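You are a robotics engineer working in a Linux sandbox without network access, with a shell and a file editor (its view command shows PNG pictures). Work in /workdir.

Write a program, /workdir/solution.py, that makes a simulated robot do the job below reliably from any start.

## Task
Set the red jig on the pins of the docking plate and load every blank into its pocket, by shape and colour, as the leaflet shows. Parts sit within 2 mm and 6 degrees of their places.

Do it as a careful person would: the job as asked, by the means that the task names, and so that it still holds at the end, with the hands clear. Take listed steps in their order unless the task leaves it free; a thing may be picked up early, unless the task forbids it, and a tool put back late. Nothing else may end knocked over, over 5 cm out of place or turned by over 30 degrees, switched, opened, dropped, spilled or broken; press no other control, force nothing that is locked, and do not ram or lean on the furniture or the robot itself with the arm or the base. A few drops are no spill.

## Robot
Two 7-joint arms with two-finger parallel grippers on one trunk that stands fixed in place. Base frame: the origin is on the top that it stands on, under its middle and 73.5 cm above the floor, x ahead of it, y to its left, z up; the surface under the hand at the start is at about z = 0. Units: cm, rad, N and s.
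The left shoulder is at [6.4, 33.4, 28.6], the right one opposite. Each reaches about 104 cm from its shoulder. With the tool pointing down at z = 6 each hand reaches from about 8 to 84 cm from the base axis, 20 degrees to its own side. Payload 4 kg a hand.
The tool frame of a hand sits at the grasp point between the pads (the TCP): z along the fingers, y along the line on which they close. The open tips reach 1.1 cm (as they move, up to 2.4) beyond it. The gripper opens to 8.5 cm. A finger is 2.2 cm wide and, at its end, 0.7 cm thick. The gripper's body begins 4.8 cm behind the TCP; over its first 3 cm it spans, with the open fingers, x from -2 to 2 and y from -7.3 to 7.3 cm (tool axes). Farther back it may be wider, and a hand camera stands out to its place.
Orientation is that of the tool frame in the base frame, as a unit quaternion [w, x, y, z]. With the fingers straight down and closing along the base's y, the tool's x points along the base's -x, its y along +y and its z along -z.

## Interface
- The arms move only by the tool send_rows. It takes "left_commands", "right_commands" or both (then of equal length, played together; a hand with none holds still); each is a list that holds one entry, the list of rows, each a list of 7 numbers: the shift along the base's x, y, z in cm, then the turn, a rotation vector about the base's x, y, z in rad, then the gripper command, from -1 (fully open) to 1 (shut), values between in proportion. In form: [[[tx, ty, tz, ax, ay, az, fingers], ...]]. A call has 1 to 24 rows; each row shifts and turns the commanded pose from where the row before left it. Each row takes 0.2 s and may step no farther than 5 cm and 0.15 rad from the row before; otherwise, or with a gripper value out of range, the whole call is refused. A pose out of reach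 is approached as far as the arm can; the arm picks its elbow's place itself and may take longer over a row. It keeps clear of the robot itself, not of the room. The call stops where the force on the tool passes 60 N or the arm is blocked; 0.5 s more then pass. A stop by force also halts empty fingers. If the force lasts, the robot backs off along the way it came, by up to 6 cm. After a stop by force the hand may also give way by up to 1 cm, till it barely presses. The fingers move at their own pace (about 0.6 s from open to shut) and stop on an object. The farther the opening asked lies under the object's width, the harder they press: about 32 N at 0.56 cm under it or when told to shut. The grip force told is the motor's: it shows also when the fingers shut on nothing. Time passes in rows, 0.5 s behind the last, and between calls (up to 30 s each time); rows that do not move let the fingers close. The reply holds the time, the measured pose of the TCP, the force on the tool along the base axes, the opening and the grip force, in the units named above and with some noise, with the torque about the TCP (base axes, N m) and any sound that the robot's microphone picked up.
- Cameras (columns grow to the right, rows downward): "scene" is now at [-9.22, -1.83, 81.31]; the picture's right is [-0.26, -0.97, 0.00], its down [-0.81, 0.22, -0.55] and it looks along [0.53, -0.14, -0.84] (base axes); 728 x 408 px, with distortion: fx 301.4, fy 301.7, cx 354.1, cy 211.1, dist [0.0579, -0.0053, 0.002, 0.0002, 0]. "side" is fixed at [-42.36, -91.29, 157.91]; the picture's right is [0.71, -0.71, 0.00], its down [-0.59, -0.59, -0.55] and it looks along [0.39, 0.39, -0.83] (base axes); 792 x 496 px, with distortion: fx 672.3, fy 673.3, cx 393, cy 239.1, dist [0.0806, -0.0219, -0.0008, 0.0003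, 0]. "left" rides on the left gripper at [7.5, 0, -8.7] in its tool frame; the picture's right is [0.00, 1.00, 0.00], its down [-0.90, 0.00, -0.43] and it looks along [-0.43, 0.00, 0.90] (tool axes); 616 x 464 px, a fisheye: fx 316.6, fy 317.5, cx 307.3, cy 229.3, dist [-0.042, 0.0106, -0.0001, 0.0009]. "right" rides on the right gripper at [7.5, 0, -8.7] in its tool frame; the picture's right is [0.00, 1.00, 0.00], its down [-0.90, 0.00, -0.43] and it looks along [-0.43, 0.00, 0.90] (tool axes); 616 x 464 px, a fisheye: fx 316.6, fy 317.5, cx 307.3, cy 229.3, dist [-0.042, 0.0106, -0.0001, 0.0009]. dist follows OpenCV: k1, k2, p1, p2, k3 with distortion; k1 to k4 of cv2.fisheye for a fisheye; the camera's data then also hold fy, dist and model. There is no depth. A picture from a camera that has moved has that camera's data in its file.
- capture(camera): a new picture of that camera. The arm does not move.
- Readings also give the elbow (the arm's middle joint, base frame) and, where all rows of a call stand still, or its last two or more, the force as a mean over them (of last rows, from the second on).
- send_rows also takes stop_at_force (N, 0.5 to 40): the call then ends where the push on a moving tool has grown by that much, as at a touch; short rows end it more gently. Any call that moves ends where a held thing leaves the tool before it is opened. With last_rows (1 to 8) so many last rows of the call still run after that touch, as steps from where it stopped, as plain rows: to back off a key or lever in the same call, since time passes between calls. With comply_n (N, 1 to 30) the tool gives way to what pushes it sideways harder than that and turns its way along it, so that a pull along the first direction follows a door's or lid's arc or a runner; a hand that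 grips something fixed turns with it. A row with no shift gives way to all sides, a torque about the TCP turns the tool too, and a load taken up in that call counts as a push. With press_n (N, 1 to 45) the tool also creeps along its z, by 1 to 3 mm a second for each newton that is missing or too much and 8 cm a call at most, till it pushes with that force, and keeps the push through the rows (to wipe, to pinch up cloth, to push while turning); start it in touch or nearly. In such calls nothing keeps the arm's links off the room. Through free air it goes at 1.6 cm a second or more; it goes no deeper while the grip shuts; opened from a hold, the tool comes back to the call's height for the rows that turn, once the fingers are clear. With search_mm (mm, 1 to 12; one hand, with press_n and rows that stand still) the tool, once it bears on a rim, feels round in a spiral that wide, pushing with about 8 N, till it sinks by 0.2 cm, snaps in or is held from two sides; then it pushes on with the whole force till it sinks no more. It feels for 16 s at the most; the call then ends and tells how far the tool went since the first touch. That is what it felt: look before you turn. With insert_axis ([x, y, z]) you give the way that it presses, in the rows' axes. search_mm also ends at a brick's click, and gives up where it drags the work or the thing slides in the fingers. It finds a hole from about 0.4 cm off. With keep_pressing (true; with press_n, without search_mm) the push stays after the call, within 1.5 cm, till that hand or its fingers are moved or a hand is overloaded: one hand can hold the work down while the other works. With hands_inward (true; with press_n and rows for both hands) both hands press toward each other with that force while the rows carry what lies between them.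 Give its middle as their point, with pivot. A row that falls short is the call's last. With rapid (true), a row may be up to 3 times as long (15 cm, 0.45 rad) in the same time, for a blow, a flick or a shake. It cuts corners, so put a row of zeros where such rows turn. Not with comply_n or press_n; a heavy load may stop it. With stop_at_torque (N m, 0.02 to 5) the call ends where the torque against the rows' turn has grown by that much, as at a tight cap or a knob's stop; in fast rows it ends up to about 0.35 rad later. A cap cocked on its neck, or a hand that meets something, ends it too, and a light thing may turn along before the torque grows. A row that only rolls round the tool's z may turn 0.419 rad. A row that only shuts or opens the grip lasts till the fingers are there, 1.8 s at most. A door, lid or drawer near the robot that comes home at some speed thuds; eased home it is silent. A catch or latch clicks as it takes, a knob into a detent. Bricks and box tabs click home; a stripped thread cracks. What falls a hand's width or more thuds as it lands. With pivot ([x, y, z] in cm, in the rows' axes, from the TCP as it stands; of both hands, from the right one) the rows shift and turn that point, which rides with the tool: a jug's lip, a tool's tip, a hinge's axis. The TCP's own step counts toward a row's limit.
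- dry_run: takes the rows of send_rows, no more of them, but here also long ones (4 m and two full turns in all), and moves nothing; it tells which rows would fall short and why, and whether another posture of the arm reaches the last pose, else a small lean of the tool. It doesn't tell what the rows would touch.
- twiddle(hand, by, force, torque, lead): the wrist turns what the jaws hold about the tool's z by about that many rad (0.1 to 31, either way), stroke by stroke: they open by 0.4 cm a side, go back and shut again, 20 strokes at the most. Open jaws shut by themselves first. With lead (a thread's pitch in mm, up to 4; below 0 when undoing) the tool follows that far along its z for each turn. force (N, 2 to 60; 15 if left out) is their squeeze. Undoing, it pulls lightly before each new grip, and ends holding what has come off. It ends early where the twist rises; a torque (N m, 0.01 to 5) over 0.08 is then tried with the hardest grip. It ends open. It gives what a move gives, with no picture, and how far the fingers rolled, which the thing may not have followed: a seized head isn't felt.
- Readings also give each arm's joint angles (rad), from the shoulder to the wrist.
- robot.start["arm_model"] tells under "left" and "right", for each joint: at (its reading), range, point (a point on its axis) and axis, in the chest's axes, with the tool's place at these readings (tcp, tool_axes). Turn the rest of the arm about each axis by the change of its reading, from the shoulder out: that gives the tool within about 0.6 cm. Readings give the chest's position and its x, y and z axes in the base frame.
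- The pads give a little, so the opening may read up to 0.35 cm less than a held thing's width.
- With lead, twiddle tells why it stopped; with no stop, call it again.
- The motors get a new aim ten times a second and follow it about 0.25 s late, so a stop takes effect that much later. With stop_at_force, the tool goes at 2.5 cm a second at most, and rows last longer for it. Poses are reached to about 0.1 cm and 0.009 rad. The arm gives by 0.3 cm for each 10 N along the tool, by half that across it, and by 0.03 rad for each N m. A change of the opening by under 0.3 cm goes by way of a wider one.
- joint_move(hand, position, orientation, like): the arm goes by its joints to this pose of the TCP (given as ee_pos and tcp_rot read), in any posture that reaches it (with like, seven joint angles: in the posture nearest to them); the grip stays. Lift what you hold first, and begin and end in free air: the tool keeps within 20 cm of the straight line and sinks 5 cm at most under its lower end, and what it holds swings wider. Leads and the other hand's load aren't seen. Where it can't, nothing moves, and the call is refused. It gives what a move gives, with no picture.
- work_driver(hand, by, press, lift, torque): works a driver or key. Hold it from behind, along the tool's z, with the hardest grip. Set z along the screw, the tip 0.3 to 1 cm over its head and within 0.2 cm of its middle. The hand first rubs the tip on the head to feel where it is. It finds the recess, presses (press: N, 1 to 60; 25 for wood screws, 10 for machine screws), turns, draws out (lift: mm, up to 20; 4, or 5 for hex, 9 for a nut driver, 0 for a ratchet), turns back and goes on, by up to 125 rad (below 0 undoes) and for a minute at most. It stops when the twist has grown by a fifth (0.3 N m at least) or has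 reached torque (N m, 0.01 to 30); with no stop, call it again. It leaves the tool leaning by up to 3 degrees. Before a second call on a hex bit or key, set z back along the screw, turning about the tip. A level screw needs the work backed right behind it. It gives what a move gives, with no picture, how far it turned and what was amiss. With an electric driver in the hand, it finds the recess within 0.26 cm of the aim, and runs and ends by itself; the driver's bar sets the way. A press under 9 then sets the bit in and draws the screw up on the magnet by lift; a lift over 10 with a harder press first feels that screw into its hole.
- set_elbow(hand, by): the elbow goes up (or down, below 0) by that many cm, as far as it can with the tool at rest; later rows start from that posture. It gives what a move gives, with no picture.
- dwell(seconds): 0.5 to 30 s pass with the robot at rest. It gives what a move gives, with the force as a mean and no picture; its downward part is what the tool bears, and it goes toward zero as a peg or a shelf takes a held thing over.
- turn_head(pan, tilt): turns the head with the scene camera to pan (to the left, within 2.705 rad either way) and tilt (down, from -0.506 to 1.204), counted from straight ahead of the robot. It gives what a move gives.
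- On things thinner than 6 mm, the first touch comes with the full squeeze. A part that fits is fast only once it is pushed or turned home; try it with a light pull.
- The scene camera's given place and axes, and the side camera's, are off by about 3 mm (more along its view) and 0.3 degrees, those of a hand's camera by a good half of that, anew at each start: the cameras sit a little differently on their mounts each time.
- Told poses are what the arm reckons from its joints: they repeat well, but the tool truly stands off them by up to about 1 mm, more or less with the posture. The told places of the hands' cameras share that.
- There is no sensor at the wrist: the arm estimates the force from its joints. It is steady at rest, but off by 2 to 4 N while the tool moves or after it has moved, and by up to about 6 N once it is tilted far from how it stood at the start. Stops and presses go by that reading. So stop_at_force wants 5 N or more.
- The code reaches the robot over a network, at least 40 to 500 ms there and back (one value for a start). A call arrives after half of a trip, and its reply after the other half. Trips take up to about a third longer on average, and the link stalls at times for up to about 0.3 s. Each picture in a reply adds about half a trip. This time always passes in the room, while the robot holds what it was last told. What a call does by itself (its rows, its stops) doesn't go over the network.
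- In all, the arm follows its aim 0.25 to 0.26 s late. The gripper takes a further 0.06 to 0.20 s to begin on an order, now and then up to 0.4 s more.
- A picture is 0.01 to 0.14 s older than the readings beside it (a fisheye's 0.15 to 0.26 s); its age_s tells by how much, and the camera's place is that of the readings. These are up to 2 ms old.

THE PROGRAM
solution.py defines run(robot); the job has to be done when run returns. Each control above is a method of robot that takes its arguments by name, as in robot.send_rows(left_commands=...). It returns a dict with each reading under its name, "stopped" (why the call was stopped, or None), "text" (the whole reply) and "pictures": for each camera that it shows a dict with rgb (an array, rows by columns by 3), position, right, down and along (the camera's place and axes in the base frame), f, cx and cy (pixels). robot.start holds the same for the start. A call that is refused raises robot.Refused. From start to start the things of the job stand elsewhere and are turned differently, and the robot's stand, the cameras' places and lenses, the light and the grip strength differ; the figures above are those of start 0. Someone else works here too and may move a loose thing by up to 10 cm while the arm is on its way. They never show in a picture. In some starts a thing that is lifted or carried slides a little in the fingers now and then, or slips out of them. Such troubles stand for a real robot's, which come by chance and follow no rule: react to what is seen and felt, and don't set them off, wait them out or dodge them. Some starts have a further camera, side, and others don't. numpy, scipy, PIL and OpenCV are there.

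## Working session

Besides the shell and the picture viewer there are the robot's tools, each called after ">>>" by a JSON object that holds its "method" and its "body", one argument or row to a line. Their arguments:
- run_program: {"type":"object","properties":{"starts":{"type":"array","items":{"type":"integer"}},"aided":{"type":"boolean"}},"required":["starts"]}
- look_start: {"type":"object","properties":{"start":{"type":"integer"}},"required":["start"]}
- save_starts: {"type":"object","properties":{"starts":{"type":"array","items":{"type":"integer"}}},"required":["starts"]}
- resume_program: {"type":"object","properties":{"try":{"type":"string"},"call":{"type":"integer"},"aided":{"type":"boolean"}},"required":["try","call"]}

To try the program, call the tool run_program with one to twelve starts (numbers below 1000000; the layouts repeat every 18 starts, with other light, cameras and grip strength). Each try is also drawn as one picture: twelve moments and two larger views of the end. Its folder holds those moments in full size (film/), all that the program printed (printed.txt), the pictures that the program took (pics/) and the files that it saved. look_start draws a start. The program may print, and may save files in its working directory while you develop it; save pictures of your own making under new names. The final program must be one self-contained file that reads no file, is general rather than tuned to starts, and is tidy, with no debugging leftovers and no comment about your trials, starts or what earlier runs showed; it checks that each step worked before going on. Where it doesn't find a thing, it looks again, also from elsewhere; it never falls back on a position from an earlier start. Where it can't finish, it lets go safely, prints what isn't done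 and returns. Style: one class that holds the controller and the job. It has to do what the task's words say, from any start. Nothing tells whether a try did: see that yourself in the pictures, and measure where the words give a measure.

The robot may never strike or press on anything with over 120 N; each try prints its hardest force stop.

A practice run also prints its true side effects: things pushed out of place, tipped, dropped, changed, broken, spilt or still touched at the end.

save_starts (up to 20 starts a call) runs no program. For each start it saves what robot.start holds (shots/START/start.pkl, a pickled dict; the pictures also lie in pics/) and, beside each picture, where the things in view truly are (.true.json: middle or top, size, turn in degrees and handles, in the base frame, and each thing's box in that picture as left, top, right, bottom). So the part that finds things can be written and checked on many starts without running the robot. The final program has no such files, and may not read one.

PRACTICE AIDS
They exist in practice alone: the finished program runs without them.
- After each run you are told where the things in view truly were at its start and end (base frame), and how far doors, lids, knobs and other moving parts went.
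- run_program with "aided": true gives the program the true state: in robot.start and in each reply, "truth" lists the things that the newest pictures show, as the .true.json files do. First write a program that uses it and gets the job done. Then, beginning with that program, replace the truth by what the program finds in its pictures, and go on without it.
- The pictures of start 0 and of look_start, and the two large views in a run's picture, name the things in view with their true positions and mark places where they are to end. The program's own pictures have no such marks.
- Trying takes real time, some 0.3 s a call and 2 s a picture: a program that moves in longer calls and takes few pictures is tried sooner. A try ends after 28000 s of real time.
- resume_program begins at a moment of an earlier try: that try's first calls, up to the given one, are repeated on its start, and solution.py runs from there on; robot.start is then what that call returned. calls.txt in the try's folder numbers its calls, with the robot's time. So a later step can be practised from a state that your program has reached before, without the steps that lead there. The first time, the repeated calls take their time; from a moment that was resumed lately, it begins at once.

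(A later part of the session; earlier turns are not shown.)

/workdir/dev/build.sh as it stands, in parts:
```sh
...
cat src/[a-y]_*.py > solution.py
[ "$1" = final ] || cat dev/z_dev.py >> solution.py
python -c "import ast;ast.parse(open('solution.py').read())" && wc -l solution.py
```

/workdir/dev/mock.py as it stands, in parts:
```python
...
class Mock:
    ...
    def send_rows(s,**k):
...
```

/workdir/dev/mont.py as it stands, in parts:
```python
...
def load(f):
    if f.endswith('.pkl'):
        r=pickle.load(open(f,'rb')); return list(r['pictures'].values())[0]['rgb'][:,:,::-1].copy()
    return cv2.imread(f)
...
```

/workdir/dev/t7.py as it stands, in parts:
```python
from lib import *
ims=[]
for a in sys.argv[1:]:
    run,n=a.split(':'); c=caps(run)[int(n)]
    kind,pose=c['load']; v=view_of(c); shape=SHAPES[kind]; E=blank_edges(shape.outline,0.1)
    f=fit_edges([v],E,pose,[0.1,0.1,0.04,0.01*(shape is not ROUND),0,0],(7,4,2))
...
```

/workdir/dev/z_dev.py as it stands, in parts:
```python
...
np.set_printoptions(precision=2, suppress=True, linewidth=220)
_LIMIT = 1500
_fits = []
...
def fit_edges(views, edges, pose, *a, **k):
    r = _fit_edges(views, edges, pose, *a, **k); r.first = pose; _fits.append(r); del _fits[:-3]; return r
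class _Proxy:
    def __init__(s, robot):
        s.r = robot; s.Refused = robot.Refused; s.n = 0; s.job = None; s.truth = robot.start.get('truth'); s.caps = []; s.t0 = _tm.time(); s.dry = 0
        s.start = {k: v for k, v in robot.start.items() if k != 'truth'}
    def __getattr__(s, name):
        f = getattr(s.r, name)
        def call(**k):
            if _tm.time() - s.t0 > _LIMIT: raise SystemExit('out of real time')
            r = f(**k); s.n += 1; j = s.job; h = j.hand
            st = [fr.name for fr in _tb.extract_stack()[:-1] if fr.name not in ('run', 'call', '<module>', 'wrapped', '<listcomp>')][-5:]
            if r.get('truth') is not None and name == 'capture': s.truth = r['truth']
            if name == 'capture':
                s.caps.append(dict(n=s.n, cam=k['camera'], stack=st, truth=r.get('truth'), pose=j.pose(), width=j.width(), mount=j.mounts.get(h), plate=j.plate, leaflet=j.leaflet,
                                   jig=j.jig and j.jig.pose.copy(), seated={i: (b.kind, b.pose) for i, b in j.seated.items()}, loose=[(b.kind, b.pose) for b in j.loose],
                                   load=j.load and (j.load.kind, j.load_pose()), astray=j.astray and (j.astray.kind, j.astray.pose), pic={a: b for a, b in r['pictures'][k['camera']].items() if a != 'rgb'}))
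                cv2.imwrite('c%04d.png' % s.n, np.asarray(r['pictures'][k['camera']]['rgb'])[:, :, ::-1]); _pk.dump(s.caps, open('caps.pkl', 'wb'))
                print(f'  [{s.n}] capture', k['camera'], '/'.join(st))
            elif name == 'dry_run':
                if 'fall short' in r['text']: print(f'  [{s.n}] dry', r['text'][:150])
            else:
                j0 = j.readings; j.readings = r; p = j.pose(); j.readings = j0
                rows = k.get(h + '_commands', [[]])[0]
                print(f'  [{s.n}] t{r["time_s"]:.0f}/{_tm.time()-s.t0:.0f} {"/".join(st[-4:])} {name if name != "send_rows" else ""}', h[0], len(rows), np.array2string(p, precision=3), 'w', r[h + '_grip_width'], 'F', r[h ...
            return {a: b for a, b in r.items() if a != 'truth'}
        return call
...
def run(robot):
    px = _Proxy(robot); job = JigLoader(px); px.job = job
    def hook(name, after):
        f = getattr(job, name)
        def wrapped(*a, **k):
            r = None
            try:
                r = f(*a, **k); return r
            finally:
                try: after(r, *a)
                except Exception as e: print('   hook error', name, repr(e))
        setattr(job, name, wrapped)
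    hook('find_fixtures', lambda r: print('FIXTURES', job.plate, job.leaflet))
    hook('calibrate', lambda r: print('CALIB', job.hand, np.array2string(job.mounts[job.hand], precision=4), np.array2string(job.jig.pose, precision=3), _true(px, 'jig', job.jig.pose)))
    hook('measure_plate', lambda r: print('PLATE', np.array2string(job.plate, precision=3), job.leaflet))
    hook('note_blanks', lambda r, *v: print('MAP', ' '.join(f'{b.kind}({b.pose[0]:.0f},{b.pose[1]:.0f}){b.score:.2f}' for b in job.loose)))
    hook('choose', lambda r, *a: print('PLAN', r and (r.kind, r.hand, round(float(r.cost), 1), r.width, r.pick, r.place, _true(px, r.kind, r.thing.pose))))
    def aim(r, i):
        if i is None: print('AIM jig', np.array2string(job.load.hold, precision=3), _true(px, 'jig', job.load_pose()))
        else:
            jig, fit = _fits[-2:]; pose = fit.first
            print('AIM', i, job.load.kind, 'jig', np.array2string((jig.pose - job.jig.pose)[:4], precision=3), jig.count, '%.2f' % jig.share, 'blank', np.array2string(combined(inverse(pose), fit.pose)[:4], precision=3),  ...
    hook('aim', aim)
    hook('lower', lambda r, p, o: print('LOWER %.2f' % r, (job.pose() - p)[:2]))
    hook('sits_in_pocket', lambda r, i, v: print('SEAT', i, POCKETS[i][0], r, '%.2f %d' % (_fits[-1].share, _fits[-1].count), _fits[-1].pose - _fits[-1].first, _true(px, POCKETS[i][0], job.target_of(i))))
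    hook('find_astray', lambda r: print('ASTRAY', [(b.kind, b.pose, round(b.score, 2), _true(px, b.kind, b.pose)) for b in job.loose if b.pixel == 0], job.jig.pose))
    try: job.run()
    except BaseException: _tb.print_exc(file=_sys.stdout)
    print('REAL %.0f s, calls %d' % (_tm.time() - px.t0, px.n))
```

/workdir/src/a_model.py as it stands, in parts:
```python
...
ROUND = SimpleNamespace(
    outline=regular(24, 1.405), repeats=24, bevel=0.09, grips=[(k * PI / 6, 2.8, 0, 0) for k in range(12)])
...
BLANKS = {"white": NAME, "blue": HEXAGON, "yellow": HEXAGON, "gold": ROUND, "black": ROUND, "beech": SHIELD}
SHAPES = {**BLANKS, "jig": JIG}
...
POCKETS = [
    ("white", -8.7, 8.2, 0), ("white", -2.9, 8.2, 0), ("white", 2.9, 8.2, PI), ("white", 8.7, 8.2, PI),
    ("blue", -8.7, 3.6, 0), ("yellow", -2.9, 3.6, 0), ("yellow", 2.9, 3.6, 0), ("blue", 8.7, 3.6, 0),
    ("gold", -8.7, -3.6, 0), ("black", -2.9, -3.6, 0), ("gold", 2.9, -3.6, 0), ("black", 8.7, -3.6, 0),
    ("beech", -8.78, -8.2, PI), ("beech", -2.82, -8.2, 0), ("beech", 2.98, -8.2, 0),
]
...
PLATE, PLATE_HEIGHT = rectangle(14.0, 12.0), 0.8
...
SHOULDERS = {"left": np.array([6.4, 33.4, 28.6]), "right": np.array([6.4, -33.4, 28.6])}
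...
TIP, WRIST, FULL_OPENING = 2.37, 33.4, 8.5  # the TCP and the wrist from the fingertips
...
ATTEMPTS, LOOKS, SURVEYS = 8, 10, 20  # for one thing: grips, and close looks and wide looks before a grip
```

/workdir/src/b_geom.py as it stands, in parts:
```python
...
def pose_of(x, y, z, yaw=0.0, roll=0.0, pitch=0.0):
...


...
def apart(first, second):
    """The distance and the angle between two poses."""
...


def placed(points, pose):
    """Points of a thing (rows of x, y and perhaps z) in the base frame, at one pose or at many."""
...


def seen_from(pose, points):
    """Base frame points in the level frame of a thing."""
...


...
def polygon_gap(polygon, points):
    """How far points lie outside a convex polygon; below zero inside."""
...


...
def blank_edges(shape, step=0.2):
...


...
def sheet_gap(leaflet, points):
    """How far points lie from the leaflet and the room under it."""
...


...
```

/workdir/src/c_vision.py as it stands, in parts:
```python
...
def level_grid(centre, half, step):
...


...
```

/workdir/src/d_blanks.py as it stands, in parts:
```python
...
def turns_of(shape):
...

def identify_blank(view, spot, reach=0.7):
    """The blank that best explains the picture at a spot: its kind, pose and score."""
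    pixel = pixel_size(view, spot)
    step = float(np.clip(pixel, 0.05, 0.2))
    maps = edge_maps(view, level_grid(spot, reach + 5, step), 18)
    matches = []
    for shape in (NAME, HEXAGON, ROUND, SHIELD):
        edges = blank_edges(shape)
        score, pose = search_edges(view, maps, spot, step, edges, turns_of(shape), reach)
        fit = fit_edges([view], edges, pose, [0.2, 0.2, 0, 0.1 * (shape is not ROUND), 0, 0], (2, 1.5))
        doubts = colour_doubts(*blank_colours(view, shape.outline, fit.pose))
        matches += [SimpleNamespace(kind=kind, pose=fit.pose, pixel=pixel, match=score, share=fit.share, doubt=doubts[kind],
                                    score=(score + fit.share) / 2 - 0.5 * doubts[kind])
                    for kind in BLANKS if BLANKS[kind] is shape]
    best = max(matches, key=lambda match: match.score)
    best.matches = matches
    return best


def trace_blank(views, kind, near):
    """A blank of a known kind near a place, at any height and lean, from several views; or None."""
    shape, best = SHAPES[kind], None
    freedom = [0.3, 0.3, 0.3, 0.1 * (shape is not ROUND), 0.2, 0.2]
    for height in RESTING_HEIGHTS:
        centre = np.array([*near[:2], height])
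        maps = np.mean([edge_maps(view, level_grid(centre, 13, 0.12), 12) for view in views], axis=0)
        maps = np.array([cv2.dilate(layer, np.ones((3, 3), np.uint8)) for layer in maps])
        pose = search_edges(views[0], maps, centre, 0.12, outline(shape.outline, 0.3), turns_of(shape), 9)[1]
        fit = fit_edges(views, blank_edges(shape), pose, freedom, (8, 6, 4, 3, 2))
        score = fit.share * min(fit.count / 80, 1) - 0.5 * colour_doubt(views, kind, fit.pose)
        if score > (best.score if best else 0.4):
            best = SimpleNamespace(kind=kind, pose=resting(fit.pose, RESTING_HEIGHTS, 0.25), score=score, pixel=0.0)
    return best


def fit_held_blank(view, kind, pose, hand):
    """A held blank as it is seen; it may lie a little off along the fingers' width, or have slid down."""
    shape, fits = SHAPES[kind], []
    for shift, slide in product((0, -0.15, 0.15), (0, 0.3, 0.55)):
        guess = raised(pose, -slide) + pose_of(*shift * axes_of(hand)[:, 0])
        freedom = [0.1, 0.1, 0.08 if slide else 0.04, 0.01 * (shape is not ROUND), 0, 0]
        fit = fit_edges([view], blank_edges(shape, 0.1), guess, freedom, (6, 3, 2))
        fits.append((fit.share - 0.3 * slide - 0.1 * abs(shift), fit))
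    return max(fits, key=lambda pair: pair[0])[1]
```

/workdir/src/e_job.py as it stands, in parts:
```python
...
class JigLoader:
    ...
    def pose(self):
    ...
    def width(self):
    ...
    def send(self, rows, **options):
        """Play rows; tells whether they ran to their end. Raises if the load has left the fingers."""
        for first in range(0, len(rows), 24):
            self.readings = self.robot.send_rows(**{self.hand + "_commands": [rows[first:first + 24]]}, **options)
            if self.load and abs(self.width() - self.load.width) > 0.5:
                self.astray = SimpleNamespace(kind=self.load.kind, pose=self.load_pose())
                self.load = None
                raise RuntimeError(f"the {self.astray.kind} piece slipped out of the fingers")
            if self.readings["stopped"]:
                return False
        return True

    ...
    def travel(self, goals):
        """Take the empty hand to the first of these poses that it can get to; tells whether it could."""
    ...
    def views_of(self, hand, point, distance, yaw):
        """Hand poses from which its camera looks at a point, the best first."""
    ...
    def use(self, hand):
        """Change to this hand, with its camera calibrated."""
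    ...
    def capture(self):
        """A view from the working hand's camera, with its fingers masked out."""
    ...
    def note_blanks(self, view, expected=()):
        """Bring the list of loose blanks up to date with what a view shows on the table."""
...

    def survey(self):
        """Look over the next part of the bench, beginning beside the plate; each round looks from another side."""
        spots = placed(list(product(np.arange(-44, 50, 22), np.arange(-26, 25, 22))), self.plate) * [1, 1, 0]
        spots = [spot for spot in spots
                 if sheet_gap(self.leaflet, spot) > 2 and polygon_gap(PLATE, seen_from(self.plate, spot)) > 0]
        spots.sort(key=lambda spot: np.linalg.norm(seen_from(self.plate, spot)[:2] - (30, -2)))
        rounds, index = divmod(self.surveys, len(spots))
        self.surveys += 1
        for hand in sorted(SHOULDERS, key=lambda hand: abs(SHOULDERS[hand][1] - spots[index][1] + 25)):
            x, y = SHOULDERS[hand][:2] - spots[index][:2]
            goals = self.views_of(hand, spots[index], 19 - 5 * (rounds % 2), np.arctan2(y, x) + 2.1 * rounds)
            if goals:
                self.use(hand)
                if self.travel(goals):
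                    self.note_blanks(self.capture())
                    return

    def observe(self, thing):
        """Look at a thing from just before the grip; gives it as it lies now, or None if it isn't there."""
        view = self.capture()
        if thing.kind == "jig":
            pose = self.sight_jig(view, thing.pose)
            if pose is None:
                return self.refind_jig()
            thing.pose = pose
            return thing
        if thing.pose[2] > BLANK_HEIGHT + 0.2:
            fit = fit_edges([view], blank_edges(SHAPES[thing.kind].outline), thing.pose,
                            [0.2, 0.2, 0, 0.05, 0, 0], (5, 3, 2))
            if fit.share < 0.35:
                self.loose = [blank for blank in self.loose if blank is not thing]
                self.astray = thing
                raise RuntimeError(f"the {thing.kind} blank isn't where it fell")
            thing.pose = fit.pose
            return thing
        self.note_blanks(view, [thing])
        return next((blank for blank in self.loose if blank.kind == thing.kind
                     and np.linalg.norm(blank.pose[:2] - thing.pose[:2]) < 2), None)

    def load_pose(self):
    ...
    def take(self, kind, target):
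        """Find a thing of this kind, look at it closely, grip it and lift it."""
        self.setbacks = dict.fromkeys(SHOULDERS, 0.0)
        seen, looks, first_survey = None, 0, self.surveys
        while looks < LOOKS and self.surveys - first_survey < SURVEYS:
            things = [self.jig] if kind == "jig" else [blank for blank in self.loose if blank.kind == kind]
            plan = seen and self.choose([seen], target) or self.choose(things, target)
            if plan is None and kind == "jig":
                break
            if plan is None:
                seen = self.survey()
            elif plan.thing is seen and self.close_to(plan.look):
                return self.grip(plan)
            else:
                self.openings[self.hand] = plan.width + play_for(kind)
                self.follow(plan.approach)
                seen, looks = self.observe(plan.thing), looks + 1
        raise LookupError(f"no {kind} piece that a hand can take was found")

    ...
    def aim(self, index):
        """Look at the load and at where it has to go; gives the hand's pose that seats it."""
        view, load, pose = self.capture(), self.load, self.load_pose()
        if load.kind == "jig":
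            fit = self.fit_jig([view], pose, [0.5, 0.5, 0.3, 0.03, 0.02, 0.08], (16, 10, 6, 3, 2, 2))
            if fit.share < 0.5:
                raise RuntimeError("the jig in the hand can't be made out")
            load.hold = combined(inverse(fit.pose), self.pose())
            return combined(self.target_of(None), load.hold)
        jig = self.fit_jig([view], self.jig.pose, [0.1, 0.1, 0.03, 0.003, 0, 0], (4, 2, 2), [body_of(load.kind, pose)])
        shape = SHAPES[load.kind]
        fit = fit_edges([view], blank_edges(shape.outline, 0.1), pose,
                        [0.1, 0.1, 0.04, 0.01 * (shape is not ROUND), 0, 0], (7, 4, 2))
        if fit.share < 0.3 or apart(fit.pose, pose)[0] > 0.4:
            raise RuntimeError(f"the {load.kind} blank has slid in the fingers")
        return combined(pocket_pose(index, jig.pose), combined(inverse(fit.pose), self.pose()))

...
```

```bash
cd /workdir && python - <<'E'
p='src/d_blanks.py'; s=open(p).read()
s=s.replace("fits.append((fit.share - 0.3 * slide - 0.1 * abs(shift), fit))","fits.append((fit.share - 0.2 * (slide > 0) - 0.1 * abs(shift), fit))")
s=s.replace('''        matches += [SimpleNamespace(kind=kind, pose=fit.pose, pixel=pixel, match=score, share=fit.share, doubt=doubts[kind],
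                                    score=(score + fit.share) / 2 - 0.5 * doubts[kind])
                    for kind in BLANKS if BLANKS[kind] is shape]
    best = max(matches, key=lambda match: match.score)
    best.matches = matches
    return best
''','''        matches += [SimpleNamespace(kind=kind, pose=fit.pose, pixel=pixel, score=(score + fit.share - doubts[kind]) / 2)
                    for kind in BLANKS if BLANKS[kind] is shape]
    return max(matches, key=lambda match: match.score)
''')
s=s.replace("level_grid(centre, 13, 0.12)","level_grid(centre, 17, 0.12)").replace("turns_of(shape), 9)[1]","turns_of(shape), 14)[1]")
open(p,'w').write(s)

p='src/e_job.py'; s=open(p).read()
s=s.replace("blank_edges(SHAPES[thing.kind].outline)","blank_edges(SHAPES[thing.kind])")
s=s.replace('''        shape = SHAPES[load.kind]
        fit = fit_edges([view], blank_edges(shape.outline, 0.1), pose,
                        [0.1, 0.1, 0.04, 0.01 * (shape is not ROUND), 0, 0], (7, 4, 2))
        if fit.share < 0.3 or apart(fit.pose, pose)[0] > 0.4:
''','''        fit = fit_held_blank(view, load.kind, pose, self.pose())
        if fit.share < 0.4:
''')
s=s.replace('''        for first in range(0, len(rows), 24):
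            self.readings = self.robot.send_rows(**{self.hand + "_commands": [rows[first:first + 24]]}, **options)
            if self.load and abs(self.width() - self.load.width) > 0.5:
                self.astray = SimpleNamespace(kind=self.load.kind, pose=self.load_pose())
                self.load = None
''','''        track = self.readings[self.hand + "_ee_pos"] + np.cumsum(rows, axis=0)[:, :3]
        for first in range(0, len(rows), 24):
            self.readings = self.robot.send_rows(**{self.hand + "_commands": [rows[first:first + 24]]}, **options)
            if self.load and abs(self.width() - self.load.width) > 0.5:
                row = np.linalg.norm(track - self.readings[self.hand + "_ee_pos"], axis=1).argmin()
                overrun = pose_of(*track[row] - track[max(row - 2, 0)])
                self.astray = SimpleNamespace(kind=self.load.kind, pose=self.load_pose() - overrun)
                self.load = None
''')
old=s[s.index('    def survey(self):'):s.index('    def observe(self')]
new='''    def surplus(self):
        """A blank, seen only from afar, of a kind of which more are listed than the leaflet shows; or None."""
        listed = [blank.kind for blank in [*self.loose, *self.seated.values()]]
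        return min((blank for blank in self.loose if blank.pixel > 0.08 and blank.score > 0
                    and listed.count(blank.kind) > sum(pocket[0] == blank.kind for pocket in POCKETS)),
                   key=lambda blank: blank.score, default=None)

    def survey(self):
        """Look closely at a blank that may be mistaken, or else over the next part of the bench."""
        spots = placed(list(product(np.arange(-44, 50, 22), np.arange(-26, 25, 22))), self.plate) * [1, 1, 0]
        spots = [spot for spot in spots
                 if sheet_gap(self.leaflet, spot) > 2 and polygon_gap(PLATE, seen_from(self.plate, spot)) > 0]
        spots.sort(key=lambda spot: np.linalg.norm(seen_from(self.plate, spot)[:2] - (30, -2)))
        rounds, index = divmod(self.surveys, len(spots))
        spot, distance, doubtful = spots[index], 19 - 5 * (rounds % 2), self.surplus()
        if doubtful:
            spot, distance, doubtful.score = doubtful.pose[:3], 7, 0.0
        else:
            self.surveys += 1
        for hand in sorted(SHOULDERS, key=lambda hand: abs(SHOULDERS[hand][1] - spot[1] + 25)):
            x, y = SHOULDERS[hand][:2] - spot[:2]
            goals = self.views_of(hand, spot, distance, np.arctan2(y, x) + 2.1 * rounds)
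            if goals:
                self.use(hand)
                if self.travel(goals):
                    self.note_blanks(self.capture(), [doubtful] if doubtful else [])
                    return

'''
s=s.replace(old,new)
s=s.replace('''        seen, looks, first_survey = None, 0, self.surveys
        while looks < LOOKS and self.surveys - first_survey < SURVEYS:''','''        seen, looks, surveys = None, 0, 0
        while looks < LOOKS and surveys < SURVEYS:''')
s=s.replace("                seen = self.survey()\n","                seen, surveys = self.survey(), surveys + 1\n")
open(p,'w').write(s)

p='dev/z_dev.py'; s=open(p).read()
s=s.replace("_LIMIT = 1500","_LIMIT = 3600\n_DROP = 0.3")
s=s.replace('''            r = f(**k); s.n += 1; j = s.job; h = j.hand
            st = [fr.name for fr in _tb.extract_stack()[:-1] if fr.name not in ('run', 'call', '<module>', 'wrapped', '<listcomp>')][-5:]
''','''            j = s.job; h = j.hand
            st = [fr.name for fr in _tb.extract_stack()[:-1] if fr.name not in ('run', 'call', '<module>', 'wrapped', '<listcomp>')][-5:]
            drop = name == 'send_rows' and j.load and j.load.place is not None and 'grip' in st and 'follow' in st and len(k[h + '_commands'][0]) > 8 and s.rng.random() < _DROP * (1.7 if j.load.kind == 'jig' else 1)
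            if drop:
                rows = [list(x) for x in k[h + '_commands'][0]]; i = int(s.rng.uniform(0.5, 0.95) * (len(rows) - 3)); rows = rows[:i + 4]
                for x in rows[i:]: x[6] = 1 - 2 * (j.load.width + 2.0) / FULL_OPENING
                f(**{h + '_commands': [rows]}); s.n += 1; print('DROP', j.load.kind, i, len(k[h + '_commands'][0]))
                k = {h + '_commands': [[[0.0] * 6 + rows[-1][6:]]]}
            r = f(**k); s.n += 1
''')
s=s.replace("s.dry = 0\n","s.dry = 0; s.rng = np.random.default_rng(int(abs(sum(robot.start['right_ee_pos']) * 1000) + np.asarray(robot.start['pictures']['scene']['rgb'])[::7, ::7].sum()))\n")
s=s.replace('''            jig, fit = _fits[-2:]; pose = fit.first
''','''            jig = _fits[-10]; fit = _held[0]; pose = _held[1]
''')
s=s.replace("del _fits[:-3]","del _fits[:-12]")
s=s.replace("class _Proxy:","""_held = []
_fit_held = fit_held_blank
def fit_held_blank(view, kind, pose, hand):
    _held[:] = [_fit_held(view, kind, pose, hand), pose]; return _held[0]
class _Proxy:""")
s=s.replace("print('REAL %.0f s, calls %d' % (_tm.time() - px.t0, px.n))","import resource\n    print('REAL %.0f s, calls %d, cpu %.0f, mem %.0f MB' % (_tm.time() - px.t0, px.n, _tm.process_time(), resource.getrusage(0).ru_maxrss / 1024))")
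open(p,'w').write(s)
E
sed -i 's/blank_edges(shape.outline,0.1)/blank_edges(shape,0.1)/' dev/t7.py
dev/build.sh && (python dev/mock.py 0 0 0 1 2 3 4 5 6 7 8 > dev/m1.log 2>&1 & python dev/mock.py 0 0 9 10 11 12 13 14 15 16 17 > dev/m2.log 2>&1; wait; cat dev/m1.log dev/m2.log | grep -v "docked and" | cut -c1-250)
```

```text
1466 solution.py
== 0 seed 0 seated 15 cpu 17 sim 362 calls 185 caps 61 surveys 2 jigL:/-1 whi:/-2 whi:-0.17/-0 whi:-0.52/10 whi:/-2 blu:/-2 yel:/-2 yel:-0.52/5 blu:/-2 gol:/-2 bla:/-2 gol:-0.17/-1 bla:-0.35/3 bee:/-2 bee:-0.17/-1 bee:-0.17/1
== 1 seed 0 seated 15 cpu 14 sim 330 calls 175 caps 60 surveys 1 jigL:/-0 whi:/-2 whi:/-2 whi:/-2 whi:/-2 blu:/-2 yel:/-2 yel:-0.17/-1 blu:/-1 gol:/-2 bla:/-2 gol:/-2 bla:-0.17/-1 bee:/-2 bee:/-2 bee:-0.17/1
== 2 seed 0 seated 15 cpu 19 sim 359 calls 194 caps 61 surveys 1 jigL:-0.17/0 whi:/-2 whi:/-2 whi:/-2 whi:/-1 blu:/-2 yel:/-2 yel:-0.35/1 blu:/-1 gol:/-2 bla:/-2 gol:/-2 bla:-0.17/0 bee:/-2 bee:-0.17/-1 bee*:-0.78/13 bee:-0.35/1
== 3 seed 0 seated 15 cpu 18 sim 358 calls 190 caps 61 surveys 1 jigL:/-1 whi:/-2 whi:/-2 whi:/-2 whi:/-0 blu:/-2 yel:/-2 yel:-0.17/-0 blu:/-2 gol:/-2 bla:-0.17/0 gol:/-1 bla:-0.35/1 bee:/-1 bee:/-2 bee*:-0.78/15 bee:-0.35/-0
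== 4 seed 0 seated 15 cpu 15 sim 355 calls 183 caps 60 surveys 1 jigL:/-0 whi:/-1 whi:/-1 whi:/-1 whi:/-0 blu:/-2 yel:/-2 yel:/-2 blu:/-2 gol:/-2 bla:/-2 gol:/-2 bla:/-1 bee:-0.17/-1 bee:-0.35/2 bee:-0.52/5
== 5 seed 0 seated 15 cpu 16 sim 358 calls 183 caps 60 surveys 1 jigL:/-0 whi:/-2 whi:/-2 whi:/-2 whi:/-2 blu:/-2 yel:/-0 yel:-0.17/-1 blu:/-2 gol:/-2 bla:/-1 gol:/-1 bla:-0.35/1 bee:/-2 bee:/-2 bee:-0.52/6
== 6 seed 0 seated 15 cpu 15 sim 338 calls 177 caps 60 surveys 1 jigL:/-2 whi:/-2 whi:/-1 whi:/-2 whi:/-2 blu:/-2 yel:/-2 yel:/-1 blu:/-2 gol:/-2 bla:-0.17/-0 gol:-0.17/0 bla:-0.35/3 bee:-0.17/-1 bee:/-1 bee:-0.35/1
== 7 seed 0 seated 15 cpu 17 sim 354 calls 182 caps 60 surveys 1 jigL:/-2 whi:/-2 whi:/-2 whi:/-1 whi:/2 blu:/-2 yel:/-2 yel:/-1 blu:/-2 gol:/-2 bla:/-1 gol:/-1 bla:-0.35/2 bee:/-2 bee:-0.35/-1 bee:-0.17/-1
== 8 seed 0 seated 15 cpu 13 sim 350 calls 183 caps 61 surveys 2 jigL:/-2 whi:/-2 whi:/-2 whi:/-2 whi:/-2 blu:/-2 yel:/-2 yel:-0.35/1 blu:/-2 gol:/-2 bla:/-2 gol:/-1 bla:-0.17/0 bee:/-2 bee:/-2 bee:-0.78/19
== 9 seed 0 seated 15 cpu 18 sim 403 calls 204 caps 61 surveys 1 jigL:/-2 whi:/-2 whi:/-2 whi:/-2 whi*:-0.52/13 whi:-0.35/1 blu:/-2 yel:-0.17/1 yel:/-1 blu:-0.17/-2 gol:-0.17/-1 bla:-0.17/0 golL:0.78/9 bla:-0.35/-0 bee:-0.17/-0 bee:-0.35/-0 beeL:0.52
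== 10 seed 0 seated 15 cpu 15 sim 347 calls 182 caps 60 surveys 1 jigL:/-2 whi:/-2 whi:/-2 whi:/-2 whi:/-1 blu:/-2 yel:/-1 yel:-0.35/1 blu:/-2 gol:/-2 bla:/-1 gol:-0.17/-1 bla:-0.35/2 bee:0.17/-1 bee:/-2 beeL:0.35/4
== 11 seed 0 seated 15 cpu 17 sim 348 calls 180 caps 60 surveys 1 jigL:/-1 whi:/-2 whi:/-2 whi:-0.17/1 whi:0.35/3 blu:/-2 yel:/-1 yel:-0.17/-0 blu:/-2 gol:/-2 bla:-0.35/2 gol:/-2 bla:-0.52/4 bee:/-2 bee:/-2 bee:-0.52/3
== 12 seed 0 seated 15 cpu 16 sim 375 calls 189 caps 60 surveys 1 jigL:-0.17/-0 whi:/-2 whi:/-2 whi:/-1 whi:-0.17/-0 blu:/-2 yel:-0.35/1 yel:-0.35/1 blu:/-2 gol:/-2 bla:-0.35/1 gol:/-2 blaL:/3 bee:/-2 bee:-0.17/-0 bee:-0.52/6
== 13 seed 0 seated 15 cpu 16 sim 340 calls 176 caps 60 surveys 1 jigL:-0.17/-0 whi:/-2 whi:/-2 whi:/-2 whi:/-1 blu:/-2 yel:/-2 yel:/-2 blu:/-2 gol:/-2 bla:-0.17/-1 gol:-0.17/0 bla:-0.35/3 bee:/-2 bee:/-2 bee:-0.52/5
== 14 seed 0 seated 15 cpu 15 sim 351 calls 179 caps 60 surveys 1 jigL:/-2 whi:/-2 whi:/-2 whi:/-1 whi:-0.35/1 blu:/-2 yel:/-2 yel:/-2 blu:/-2 gol:/-2 bla:-0.35/1 gol:/-1 bla:-0.52/6 bee:/-2 bee:/-2 bee:-0.35/-1
== 15 seed 0 seated 15 cpu 13 sim 336 calls 179 caps 61 surveys 2 jigL:/-1 whi:/-2 whi:/-2 whi:/-2 whi:-0.35/2 blu:/-2 yel:/-2 yel:-0.35/0 blu:/-2 gol:-0.17/1 bla:/-1 gol:-0.35/1 bla:-0.35/2 bee:/-2 bee:/-2 bee:-0.17/-2
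== 16 seed 0 seated 15 cpu 16 sim 351 calls 179 caps 60 surveys 1 jigL:/-0 whi:/-2 whi:/-2 whi:/-2 whi:-0.35/6 blu:/-2 yel:/-1 yel:-0.17/-1 blu:/-1 gol:/-2 bla:/-2 gol:/-2 bla:-0.17/1 bee:/-2 bee:-0.35/-1 bee:/-1
== 17 seed 0 seated 15 cpu 16 sim 358 calls 184 caps 60 surveys 1 jigL:-0.17/-0 whi:/-2 whi:/-2 whi:/-2 whi:/-1 blu:/-2 yel:/-2 yel:-0.35/1 blu:/-2 gol:/-2 bla:-0.35/2 gol:/-2 blaL:-0.35/7 bee:-0.17/-1 bee:/-2 bee:/-2
```

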